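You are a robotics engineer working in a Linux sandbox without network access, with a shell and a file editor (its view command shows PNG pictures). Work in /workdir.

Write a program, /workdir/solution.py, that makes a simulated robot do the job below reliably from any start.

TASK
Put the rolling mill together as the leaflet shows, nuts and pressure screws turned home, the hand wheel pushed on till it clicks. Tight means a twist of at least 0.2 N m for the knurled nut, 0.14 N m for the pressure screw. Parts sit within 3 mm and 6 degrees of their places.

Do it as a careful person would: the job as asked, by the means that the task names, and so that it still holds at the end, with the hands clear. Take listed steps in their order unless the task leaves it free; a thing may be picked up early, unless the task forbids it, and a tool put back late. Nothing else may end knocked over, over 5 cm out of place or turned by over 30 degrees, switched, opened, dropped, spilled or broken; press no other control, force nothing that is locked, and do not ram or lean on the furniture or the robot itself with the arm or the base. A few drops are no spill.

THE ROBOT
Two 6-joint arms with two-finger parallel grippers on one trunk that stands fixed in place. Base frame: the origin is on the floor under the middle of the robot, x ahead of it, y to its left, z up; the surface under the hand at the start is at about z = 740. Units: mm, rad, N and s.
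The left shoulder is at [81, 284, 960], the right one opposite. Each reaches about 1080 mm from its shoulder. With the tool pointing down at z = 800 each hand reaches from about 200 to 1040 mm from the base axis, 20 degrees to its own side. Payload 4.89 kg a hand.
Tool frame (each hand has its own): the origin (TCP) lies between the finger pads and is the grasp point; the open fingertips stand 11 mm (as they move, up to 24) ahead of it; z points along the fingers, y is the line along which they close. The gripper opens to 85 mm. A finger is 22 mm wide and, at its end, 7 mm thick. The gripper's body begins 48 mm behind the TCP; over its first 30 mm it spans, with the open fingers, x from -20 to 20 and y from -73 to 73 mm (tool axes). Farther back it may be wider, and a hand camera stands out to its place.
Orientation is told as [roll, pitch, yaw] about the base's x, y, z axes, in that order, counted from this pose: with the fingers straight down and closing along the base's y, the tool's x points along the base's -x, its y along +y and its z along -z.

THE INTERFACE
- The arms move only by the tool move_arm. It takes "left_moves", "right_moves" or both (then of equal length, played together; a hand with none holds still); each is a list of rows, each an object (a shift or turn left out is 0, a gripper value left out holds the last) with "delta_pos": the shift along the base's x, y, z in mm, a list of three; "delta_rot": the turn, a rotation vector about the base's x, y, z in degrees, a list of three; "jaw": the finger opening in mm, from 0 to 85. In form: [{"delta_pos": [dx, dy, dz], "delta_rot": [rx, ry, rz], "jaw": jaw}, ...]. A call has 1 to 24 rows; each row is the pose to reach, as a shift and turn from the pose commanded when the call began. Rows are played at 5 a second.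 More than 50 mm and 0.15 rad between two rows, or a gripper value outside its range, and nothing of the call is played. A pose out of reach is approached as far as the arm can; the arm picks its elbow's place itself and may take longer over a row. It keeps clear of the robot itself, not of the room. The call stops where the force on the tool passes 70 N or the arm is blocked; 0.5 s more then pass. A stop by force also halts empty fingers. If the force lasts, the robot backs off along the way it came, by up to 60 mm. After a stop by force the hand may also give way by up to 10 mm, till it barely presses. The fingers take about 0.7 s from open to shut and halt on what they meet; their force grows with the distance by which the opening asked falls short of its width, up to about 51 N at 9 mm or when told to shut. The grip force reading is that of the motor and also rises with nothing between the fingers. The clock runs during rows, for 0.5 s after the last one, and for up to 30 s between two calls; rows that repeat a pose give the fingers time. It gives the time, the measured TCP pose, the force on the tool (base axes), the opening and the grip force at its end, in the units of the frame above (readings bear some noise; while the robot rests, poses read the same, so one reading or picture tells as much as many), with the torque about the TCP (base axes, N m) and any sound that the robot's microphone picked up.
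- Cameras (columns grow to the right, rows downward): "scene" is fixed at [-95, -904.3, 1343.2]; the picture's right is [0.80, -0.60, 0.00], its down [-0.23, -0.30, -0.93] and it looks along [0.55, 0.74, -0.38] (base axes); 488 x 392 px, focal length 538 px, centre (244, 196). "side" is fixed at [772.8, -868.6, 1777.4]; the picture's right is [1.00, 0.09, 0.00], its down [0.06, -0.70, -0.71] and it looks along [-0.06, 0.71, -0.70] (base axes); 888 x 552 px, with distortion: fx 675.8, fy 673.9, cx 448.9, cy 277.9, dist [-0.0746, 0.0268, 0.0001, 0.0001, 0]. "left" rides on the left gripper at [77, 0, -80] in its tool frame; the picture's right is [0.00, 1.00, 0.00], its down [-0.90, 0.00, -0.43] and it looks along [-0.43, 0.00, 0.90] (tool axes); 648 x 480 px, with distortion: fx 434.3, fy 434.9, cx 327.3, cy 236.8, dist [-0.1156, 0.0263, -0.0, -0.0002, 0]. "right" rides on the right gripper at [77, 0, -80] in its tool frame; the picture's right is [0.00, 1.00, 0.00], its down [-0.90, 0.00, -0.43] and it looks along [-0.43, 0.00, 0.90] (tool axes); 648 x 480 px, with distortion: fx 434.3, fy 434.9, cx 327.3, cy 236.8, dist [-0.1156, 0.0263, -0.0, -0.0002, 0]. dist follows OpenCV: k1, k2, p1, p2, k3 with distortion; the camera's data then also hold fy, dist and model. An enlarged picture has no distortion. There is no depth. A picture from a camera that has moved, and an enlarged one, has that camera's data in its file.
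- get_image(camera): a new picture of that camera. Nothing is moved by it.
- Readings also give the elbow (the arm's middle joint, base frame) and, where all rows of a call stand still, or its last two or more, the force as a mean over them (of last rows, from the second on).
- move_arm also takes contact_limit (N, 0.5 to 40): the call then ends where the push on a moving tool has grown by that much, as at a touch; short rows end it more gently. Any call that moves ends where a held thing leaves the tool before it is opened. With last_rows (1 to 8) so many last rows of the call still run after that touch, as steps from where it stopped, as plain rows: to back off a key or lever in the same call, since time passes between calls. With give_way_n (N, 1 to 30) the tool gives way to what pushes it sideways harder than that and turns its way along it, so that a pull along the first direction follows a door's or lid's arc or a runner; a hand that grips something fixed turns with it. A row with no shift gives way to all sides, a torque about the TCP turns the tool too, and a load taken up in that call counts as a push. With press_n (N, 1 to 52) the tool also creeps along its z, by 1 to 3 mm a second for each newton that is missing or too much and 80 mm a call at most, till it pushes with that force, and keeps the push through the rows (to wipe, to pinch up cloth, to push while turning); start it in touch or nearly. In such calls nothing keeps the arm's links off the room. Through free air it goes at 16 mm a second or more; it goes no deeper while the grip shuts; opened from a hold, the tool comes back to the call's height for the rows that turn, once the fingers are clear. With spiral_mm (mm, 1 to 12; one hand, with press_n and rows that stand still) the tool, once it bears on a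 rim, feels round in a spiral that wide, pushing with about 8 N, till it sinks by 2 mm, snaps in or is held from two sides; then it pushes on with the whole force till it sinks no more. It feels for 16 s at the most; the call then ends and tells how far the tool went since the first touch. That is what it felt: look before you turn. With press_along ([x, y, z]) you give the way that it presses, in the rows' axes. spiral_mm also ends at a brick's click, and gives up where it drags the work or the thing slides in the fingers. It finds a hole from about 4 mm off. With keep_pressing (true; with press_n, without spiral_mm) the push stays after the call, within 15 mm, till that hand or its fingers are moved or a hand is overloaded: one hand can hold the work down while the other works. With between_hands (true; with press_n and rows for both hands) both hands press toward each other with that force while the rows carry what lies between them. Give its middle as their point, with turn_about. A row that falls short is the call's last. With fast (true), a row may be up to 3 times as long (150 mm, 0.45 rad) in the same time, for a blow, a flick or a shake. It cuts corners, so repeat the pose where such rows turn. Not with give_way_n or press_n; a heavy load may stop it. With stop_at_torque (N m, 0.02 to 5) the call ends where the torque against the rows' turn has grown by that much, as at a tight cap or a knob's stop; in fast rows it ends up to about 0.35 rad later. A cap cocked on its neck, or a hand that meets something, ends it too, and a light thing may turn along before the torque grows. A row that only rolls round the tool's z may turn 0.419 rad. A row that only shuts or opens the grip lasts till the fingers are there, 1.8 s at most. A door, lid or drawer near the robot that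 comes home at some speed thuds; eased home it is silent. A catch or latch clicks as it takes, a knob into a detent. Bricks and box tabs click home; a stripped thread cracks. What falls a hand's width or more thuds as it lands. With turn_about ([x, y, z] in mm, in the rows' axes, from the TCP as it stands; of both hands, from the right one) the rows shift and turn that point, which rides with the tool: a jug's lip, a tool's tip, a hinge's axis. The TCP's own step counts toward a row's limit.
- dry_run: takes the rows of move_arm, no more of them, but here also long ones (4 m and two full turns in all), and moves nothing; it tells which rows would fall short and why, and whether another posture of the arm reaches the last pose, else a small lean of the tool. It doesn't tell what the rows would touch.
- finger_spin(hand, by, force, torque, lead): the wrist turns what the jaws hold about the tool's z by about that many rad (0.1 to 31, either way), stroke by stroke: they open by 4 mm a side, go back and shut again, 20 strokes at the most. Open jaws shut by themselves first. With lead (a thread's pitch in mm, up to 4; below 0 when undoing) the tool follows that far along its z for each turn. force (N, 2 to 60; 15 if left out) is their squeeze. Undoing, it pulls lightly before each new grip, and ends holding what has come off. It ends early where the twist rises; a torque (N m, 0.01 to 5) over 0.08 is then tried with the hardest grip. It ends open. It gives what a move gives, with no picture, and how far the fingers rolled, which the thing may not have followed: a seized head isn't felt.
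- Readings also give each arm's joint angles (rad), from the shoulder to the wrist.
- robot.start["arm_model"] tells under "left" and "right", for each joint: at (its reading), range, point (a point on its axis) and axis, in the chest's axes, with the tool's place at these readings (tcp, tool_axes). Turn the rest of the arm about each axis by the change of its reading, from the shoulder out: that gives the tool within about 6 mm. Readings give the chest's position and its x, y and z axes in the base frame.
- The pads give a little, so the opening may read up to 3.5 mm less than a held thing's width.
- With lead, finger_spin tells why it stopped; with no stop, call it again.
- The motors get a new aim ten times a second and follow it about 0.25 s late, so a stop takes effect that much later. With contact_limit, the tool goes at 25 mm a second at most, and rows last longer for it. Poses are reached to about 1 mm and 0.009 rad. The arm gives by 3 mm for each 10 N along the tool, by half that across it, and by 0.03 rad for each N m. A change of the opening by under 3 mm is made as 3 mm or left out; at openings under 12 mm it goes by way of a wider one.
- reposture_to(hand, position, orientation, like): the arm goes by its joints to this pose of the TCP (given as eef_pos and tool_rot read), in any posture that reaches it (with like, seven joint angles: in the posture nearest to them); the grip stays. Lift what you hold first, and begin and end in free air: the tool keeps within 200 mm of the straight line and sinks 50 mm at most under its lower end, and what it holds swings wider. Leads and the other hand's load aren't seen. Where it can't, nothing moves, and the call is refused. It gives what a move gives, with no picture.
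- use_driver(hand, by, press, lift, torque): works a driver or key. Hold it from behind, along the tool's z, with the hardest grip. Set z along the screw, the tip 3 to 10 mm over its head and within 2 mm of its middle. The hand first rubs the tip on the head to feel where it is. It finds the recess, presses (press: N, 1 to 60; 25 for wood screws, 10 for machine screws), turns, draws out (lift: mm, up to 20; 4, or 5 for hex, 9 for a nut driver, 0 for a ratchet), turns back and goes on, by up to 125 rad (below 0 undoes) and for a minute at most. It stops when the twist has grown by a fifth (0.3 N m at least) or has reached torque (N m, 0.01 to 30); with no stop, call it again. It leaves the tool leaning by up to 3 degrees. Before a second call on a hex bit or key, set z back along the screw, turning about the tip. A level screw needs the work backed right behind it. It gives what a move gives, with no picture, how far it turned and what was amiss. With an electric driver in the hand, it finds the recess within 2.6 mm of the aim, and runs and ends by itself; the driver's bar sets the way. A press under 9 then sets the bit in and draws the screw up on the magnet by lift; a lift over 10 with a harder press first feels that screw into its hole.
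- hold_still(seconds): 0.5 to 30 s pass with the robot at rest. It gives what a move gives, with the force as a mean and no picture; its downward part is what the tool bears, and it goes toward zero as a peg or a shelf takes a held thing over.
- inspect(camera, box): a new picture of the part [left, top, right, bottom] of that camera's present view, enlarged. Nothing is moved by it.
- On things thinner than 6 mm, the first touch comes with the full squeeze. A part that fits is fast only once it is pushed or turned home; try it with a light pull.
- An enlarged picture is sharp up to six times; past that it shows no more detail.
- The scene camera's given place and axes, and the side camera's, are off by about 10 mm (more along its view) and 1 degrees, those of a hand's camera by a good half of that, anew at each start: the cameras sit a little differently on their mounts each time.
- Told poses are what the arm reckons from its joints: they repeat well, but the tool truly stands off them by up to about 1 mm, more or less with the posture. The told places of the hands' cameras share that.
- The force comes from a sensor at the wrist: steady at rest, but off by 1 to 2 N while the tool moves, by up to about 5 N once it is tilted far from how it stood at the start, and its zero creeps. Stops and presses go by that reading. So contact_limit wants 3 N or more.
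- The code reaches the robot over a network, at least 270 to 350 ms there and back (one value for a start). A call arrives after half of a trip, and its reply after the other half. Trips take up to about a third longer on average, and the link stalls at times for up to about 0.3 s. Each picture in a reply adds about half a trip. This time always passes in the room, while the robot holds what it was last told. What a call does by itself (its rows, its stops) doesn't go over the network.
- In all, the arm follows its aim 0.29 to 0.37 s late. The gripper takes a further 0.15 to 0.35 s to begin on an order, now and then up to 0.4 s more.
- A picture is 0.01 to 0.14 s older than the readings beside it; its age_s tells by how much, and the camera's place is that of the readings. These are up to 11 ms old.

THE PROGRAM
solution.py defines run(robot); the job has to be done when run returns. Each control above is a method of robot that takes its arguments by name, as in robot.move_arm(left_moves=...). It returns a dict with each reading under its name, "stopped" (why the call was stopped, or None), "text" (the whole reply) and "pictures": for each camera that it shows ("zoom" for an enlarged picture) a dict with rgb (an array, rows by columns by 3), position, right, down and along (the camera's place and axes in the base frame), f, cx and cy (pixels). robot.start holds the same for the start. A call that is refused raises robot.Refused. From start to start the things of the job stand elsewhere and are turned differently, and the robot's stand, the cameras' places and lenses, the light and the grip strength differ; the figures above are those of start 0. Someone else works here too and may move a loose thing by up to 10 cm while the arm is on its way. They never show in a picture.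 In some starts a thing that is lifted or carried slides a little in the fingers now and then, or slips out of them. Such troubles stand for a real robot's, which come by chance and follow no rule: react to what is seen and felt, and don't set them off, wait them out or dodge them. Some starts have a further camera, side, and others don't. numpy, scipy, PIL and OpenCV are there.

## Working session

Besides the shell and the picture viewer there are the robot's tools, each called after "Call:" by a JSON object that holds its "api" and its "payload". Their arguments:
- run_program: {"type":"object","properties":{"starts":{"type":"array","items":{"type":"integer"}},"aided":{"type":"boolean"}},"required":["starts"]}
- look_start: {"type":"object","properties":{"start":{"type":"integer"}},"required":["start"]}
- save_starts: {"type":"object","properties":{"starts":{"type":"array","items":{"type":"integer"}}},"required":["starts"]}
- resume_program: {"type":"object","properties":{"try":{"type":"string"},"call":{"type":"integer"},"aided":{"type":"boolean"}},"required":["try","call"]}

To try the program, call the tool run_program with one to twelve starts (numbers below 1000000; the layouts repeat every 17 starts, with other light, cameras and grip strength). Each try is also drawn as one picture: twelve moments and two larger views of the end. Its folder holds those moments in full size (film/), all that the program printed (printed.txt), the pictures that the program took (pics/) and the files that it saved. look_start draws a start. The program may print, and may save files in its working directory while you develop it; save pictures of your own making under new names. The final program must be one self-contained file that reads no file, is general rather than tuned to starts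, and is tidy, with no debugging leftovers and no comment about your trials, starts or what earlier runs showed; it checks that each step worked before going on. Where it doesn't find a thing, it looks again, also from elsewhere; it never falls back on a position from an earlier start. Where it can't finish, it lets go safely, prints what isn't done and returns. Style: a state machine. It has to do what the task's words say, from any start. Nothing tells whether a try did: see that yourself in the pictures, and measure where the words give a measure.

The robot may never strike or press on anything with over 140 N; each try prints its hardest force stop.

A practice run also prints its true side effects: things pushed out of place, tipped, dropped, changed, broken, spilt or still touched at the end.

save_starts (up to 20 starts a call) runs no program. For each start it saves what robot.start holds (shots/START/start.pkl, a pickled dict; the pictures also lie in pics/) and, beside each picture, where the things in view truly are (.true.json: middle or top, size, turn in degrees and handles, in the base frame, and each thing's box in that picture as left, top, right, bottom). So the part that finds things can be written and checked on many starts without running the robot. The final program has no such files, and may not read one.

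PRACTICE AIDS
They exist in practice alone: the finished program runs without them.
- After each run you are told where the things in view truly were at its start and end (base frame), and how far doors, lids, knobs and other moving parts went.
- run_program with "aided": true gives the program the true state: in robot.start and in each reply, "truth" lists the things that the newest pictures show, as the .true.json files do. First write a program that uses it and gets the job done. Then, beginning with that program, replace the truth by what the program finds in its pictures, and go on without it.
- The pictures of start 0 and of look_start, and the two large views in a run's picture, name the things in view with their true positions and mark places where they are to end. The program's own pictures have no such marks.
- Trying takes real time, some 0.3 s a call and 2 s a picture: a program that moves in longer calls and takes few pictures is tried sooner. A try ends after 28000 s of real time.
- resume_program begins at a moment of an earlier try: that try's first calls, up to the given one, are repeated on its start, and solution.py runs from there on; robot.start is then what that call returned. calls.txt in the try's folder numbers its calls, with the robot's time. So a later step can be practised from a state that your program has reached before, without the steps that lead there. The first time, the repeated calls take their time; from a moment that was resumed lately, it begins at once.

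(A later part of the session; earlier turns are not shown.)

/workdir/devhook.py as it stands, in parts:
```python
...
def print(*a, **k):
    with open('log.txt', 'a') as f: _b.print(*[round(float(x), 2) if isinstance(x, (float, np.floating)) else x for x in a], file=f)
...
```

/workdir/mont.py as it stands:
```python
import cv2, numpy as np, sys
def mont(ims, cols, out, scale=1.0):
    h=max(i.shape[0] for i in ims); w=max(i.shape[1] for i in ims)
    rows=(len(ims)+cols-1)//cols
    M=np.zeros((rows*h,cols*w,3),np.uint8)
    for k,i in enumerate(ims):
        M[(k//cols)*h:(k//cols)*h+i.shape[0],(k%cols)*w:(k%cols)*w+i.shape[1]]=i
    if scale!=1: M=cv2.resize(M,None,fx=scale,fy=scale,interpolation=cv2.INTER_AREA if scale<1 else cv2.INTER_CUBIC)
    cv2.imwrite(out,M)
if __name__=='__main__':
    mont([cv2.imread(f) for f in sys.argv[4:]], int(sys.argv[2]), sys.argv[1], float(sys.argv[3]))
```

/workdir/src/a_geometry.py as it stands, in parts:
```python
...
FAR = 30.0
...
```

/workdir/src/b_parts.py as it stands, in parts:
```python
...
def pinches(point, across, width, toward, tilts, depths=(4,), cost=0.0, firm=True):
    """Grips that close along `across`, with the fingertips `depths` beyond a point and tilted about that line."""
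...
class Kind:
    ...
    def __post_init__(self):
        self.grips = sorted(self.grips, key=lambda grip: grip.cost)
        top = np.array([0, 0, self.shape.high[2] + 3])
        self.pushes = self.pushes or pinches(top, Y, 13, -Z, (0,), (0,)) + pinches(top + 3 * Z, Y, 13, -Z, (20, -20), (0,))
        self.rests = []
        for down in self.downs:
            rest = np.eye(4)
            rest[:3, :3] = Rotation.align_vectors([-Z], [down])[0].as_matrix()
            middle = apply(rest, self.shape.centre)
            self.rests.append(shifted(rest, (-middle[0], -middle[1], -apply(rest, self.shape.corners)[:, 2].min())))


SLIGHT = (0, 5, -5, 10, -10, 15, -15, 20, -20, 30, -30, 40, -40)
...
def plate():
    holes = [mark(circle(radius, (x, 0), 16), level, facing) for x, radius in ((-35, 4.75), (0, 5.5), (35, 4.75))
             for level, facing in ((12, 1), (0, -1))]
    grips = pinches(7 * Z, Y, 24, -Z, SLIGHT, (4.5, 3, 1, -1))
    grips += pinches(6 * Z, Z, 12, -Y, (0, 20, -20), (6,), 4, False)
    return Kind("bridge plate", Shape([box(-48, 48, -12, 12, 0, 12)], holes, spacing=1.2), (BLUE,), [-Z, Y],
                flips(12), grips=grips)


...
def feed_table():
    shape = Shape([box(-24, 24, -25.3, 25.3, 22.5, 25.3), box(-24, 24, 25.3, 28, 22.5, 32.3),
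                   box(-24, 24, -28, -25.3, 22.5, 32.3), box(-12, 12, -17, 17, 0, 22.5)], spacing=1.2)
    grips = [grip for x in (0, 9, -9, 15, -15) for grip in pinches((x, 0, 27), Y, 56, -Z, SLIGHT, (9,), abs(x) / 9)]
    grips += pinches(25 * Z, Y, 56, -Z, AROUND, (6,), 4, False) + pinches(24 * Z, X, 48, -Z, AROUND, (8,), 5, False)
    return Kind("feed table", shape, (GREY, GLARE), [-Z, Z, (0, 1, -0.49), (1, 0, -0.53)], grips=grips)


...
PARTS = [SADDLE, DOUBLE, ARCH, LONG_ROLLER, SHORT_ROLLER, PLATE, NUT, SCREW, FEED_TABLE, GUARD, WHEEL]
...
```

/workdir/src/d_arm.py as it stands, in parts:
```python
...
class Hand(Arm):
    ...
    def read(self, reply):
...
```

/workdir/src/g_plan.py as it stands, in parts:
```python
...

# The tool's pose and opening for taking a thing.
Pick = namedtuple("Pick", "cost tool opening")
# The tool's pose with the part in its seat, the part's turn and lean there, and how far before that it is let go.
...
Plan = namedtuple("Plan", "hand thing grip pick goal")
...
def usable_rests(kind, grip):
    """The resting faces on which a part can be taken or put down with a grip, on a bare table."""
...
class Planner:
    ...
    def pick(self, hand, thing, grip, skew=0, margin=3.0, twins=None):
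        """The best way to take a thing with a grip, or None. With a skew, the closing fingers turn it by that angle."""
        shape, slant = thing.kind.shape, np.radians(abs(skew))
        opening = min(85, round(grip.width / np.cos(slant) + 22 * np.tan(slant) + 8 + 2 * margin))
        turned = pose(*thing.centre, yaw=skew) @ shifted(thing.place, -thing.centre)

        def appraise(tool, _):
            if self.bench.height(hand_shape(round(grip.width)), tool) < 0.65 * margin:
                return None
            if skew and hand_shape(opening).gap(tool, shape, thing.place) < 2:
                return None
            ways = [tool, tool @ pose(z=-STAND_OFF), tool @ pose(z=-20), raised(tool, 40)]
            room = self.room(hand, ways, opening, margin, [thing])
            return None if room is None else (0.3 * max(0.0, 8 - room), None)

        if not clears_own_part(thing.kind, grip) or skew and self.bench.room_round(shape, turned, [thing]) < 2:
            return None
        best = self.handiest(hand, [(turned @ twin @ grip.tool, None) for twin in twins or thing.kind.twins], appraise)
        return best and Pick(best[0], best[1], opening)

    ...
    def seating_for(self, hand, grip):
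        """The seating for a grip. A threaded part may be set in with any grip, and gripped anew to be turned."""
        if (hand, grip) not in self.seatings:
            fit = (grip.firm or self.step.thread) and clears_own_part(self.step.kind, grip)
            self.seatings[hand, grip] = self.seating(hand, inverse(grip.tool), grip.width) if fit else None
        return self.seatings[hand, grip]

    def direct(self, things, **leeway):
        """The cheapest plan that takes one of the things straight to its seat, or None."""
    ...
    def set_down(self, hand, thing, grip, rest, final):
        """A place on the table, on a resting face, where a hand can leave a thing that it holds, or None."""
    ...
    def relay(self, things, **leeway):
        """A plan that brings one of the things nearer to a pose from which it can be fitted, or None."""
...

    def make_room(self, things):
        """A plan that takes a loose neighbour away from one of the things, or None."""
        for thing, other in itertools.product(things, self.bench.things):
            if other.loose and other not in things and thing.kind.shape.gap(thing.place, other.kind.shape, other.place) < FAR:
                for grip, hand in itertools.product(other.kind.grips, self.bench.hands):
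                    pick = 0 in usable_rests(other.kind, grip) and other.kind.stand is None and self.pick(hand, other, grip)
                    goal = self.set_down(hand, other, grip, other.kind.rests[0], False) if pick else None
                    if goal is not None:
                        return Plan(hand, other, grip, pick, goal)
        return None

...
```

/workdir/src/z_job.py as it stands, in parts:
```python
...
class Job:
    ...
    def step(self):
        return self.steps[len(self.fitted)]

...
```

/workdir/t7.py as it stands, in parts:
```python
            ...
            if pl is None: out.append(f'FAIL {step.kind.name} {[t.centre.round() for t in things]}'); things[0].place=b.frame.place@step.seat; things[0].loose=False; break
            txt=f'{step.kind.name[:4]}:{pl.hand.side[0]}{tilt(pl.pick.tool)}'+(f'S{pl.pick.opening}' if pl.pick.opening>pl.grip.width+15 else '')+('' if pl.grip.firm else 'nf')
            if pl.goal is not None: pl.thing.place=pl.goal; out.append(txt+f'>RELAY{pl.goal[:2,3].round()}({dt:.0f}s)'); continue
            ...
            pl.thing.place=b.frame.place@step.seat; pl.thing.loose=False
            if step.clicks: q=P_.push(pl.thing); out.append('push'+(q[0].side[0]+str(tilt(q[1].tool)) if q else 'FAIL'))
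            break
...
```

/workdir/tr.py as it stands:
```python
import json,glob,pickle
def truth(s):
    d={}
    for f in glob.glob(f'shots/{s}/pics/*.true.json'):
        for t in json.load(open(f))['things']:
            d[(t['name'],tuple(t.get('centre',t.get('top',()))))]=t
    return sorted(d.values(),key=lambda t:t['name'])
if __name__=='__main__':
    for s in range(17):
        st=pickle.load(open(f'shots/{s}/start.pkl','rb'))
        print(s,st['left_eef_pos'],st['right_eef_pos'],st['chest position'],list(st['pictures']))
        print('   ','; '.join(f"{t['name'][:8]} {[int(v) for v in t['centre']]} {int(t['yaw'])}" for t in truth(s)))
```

```bash
cd /workdir && python3 - <<'EOF'
import re
def sub(f,a,b,n=1):
    s=open(f).read(); assert s.count(a)>=1,(f,a); open(f,'w').write(s.replace(a,b) if n==0 else s.replace(a,b,n))
B='src/b_parts.py'
sub(B,'''        self.grips = sorted(self.grips, key=lambda grip: grip.cost)
''','''        distinct = {}
        for grip in sorted(self.grips, key=lambda grip: grip.cost):
            distinct.setdefault(min(tuple(np.round(twin @ grip.tool, 2).flat) for twin in self.twins), grip)
        self.grips = list(distinct.values())
''')
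sub(B,'''    grips = pinches(7 * Z, Y, 24, -Z, SLIGHT, (4.5, 3, 1, -1))
''','''    grips = pinches(7 * Z, Y, 24, -Z, SLIGHT, (4.5, 3, 1, -1))
    grips += pinches(7 * Z, Y, 24, -Z, (40, -40, 45, -45, 50, -50), (-3, -5), 4, False)
''')
sub(B,'''    grips = [grip for x in (0, 9, -9, 15, -15) for grip in pinches((x, 0, 27), Y, 56, -Z, SLIGHT, (9,), abs(x) / 9)]
''','''    grips = [grip for x in (0, 9, -9, 15, -15, 19, -19)
             for grip in pinches((x, 0, 27), Y, 56, -Z, (*SLIGHT, 8, -8, 12, -12), (9,), (x / 12) ** 2)]
''')
G='src/g_plan.py'
sub(G,'''# The tool's pose and opening for taking a thing.
Pick = namedtuple("Pick", "cost tool opening")''','''# The tool's pose and opening for taking a thing, and the angle by which the closing fingers turn it.
Pick = namedtuple("Pick", "cost tool opening skew")''')
sub(G,'''        """The best way to take a thing with a grip, or None. With a skew, the closing fingers turn it by that angle."""
        shape, slant = thing.kind.shape, np.radians(abs(skew))
        opening = min(85, round(grip.width / np.cos(slant) + 22 * np.tan(slant) + 8 + 2 * margin))
''','''        """The best way to take a thing with a grip, or None."""
        shape, slant = thing.kind.shape, np.radians(abs(skew))
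        opening = min(85, round(grip.width / np.cos(slant) + 36 * np.tan(slant) + 8 + 2 * margin))
''')
sub(G,"Pick(best[0], best[1], opening)","Pick(best[0], best[1], opening, skew)")
s=open(G).read(); i=s.index("    def make_room")
s=s[:i]+'''    def put_aside(self, hand, thing, grip):
        """Any free place on the table for a thing that a hand holds, or None. What comes in a holder stays there."""
        rests = sorted(usable_rests(thing.kind, grip)) if thing.kind.stand is None else ()
        goals = (self.set_down(hand, thing, grip, thing.kind.rests[index], False) for index in rests)
        return next((goal for goal in goals if goal is not None), None)

    def make_room(self, things):
        """A plan that takes a loose neighbour away from one of the things, or None."""
        for thing, other in itertools.product(things, self.bench.things):
            gap = thing.kind.shape.gap(thing.place, other.kind.shape, other.place)
            if other.loose and other not in things and gap < FAR:
                for grip, hand in itertools.product(other.kind.grips, self.bench.hands):
                    pick = self.pick(hand, other, grip)
                    goal = self.put_aside(hand, other, grip) if pick else None
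                    if goal is not None:
                        return Plan(hand, other, grip, pick, goal)
        return None

    def plans(self, things):
        """Plans, or None in their place, from the roomiest to the tightest."""
        yield self.direct(things)
        yield self.relay(things)
        for skew in (15, -15, 28, -28, 40, -40):
            yield self.relay(things, skew=skew)
        yield self.make_room(things)
        yield self.direct(things, margin=1.0)
        yield self.relay(things, margin=1.0)

    def plan(self, things):
        return next(filter(None, self.plans(things)), None)

    def turning(self):
        """The hand, the grip and the seating with which a threaded part can best be turned, or None."""
        options = [(hand, grip, seating) for hand in self.bench.hands for grip in self.step.kind.grips
                   if grip.firm and (seating := self.seating_for(hand, grip))]
        return min(options, key=lambda option: option[2].cost, default=None)


'''
open(G,'w').write(s)
sub('t7.py',"(f'S{pl.pick.opening}' if pl.pick.opening>pl.grip.width+15 else '')","(f'S{pl.pick.skew}' if pl.pick.skew else '')")
sub('t7.py',"            if step.clicks:","            if step.thread and not P_.turning(): out.append('TURNFAIL')\n            if step.clicks:")
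EOF
export OMP_NUM_THREADS=1 OPENBLAS_NUM_THREADS=1
python3 -c "
from dev import *
print([(k.name,len(k.grips)) for k in PARTS])"
(timeout 560 python3 t7.py 4 1 9 10 3 7 15 8 > o1.txt 2>&1 &  timeout 560 python3 t7.py 0 2 5 6 11 12 13 14 16 > o2.txt 2>&1; wait); cat o1.txt o2.txt
```

```text
[('saddle bearing', 118), ('double bearing', 72), ('arch bearing', 118), ('long roller', 14), ('short roller', 14), ('bridge plate', 67), ('knurled nut', 91), ('pressure screw', 49), ('feed table', 167), ('gear guard', 130), ('hand wheel', 4)]
4 doub:l60nf>RELAY[571. 170.](1s) brid:l5/5 brid:l40S28nf>RELAY[587. 200.](1s) hand:r0/60 pushr35 10
1 long:r8/13 shor:r10/20 brid:l40nf>RELAY[687. 250.](1s) knur:l0/3 knur:l10nf/10(3s) knur:r30nf/30(7s) feed:l10/10 hand:r0/60 pushr35 18
9 long:r8/13 doub:l30>RELAY[671.  70.](0s) doub:l60S-28nf>RELAY[671.  70.](2s) shor:r10/20 arch:l30nf>RELAY[668.  70.](1s) brid:l30S15>RELAY[687. 340.](1s) brid:l30S28>RELAY[687. 340.](1s) knur:l0/3 feed:l10/10 hand:r0/60 pushr35 11
10 doub:l10/10 brid:l10/10 brid:l20/20 hand:l0/60 pushl35 11
3 sadd:l15>RELAY[710. 100.](1s) brid:l5/5 brid:l40S15nf>RELAY[670. -50.](2s) hand:l0/60 pushl35 10
7 doub:l10/10 arch:l5/5 brid:l40nf>RELAY[587. -20.](1s) knur:r10nf/10(5s) feed:r15nf>RELAY[577. -80.](6s) hand:r0/60 pushr35 20
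15 arch:l40>RELAY[568.  10.](1s) brid:l15/15 brid:l20/20 knur:l10S28nf>RELAY[551.  40.](17s) gear:l5>RELAY[603. -50.](1s) hand:r0/60 pushr35 26
8 doub:l60nf>RELAY[621.  80.](1s) brid:l20/20 knur:r0nf/0(3s) knur:l30S28nf>RELAY[601.  80.](10s) feed:l5/5 feed:r15nf>RELAY[ 627. -100.](6s) gear:l5/5 hand:r0/60 pushr35 27
0 arch:l30/30d2 brid:r5/5 gear:l10/10 hand:r0/60 pushl36 10
2 long:r8/8 doub:l15>RELAY[621. 100.](1s) shor:r0/10 brid:l10/10 brid:l30S-28>RELAY[637. 250.](1s) knur:r0/4(4s) knur:r10nf/10(6s) hand:r0/60 pushr35 18
5 hand:l0/60 pushl35 8
6 arch:l15/15d1 brid:l5/5 brid:l15/15 hand:l0/60 pushl35 12
11 brid:l10/10 knur:l10nf/10(4s) knur:l15nf/15(9s) feed:l5/5 hand:r0/60 pushr35 19
12 brid:l20/20 hand:l0/60 pushl35 10
13 sadd:l15nf>RELAY[566. 190.](1s) brid:l30/30 knur:l10nf/10(8s) hand:r0/60 pushr35 16
14 gear:l5/5 hand:l0/60 pushl35 8
16 long:l10/0 shor:r0/20 arch:l15nf>RELAY[618.  90.](1s) knur:l10nf/10(4s) feed:r15/15(5s) gear:l30nf>RELAY[653.   0.](1s) hand:r0/60 pushr35 15
```

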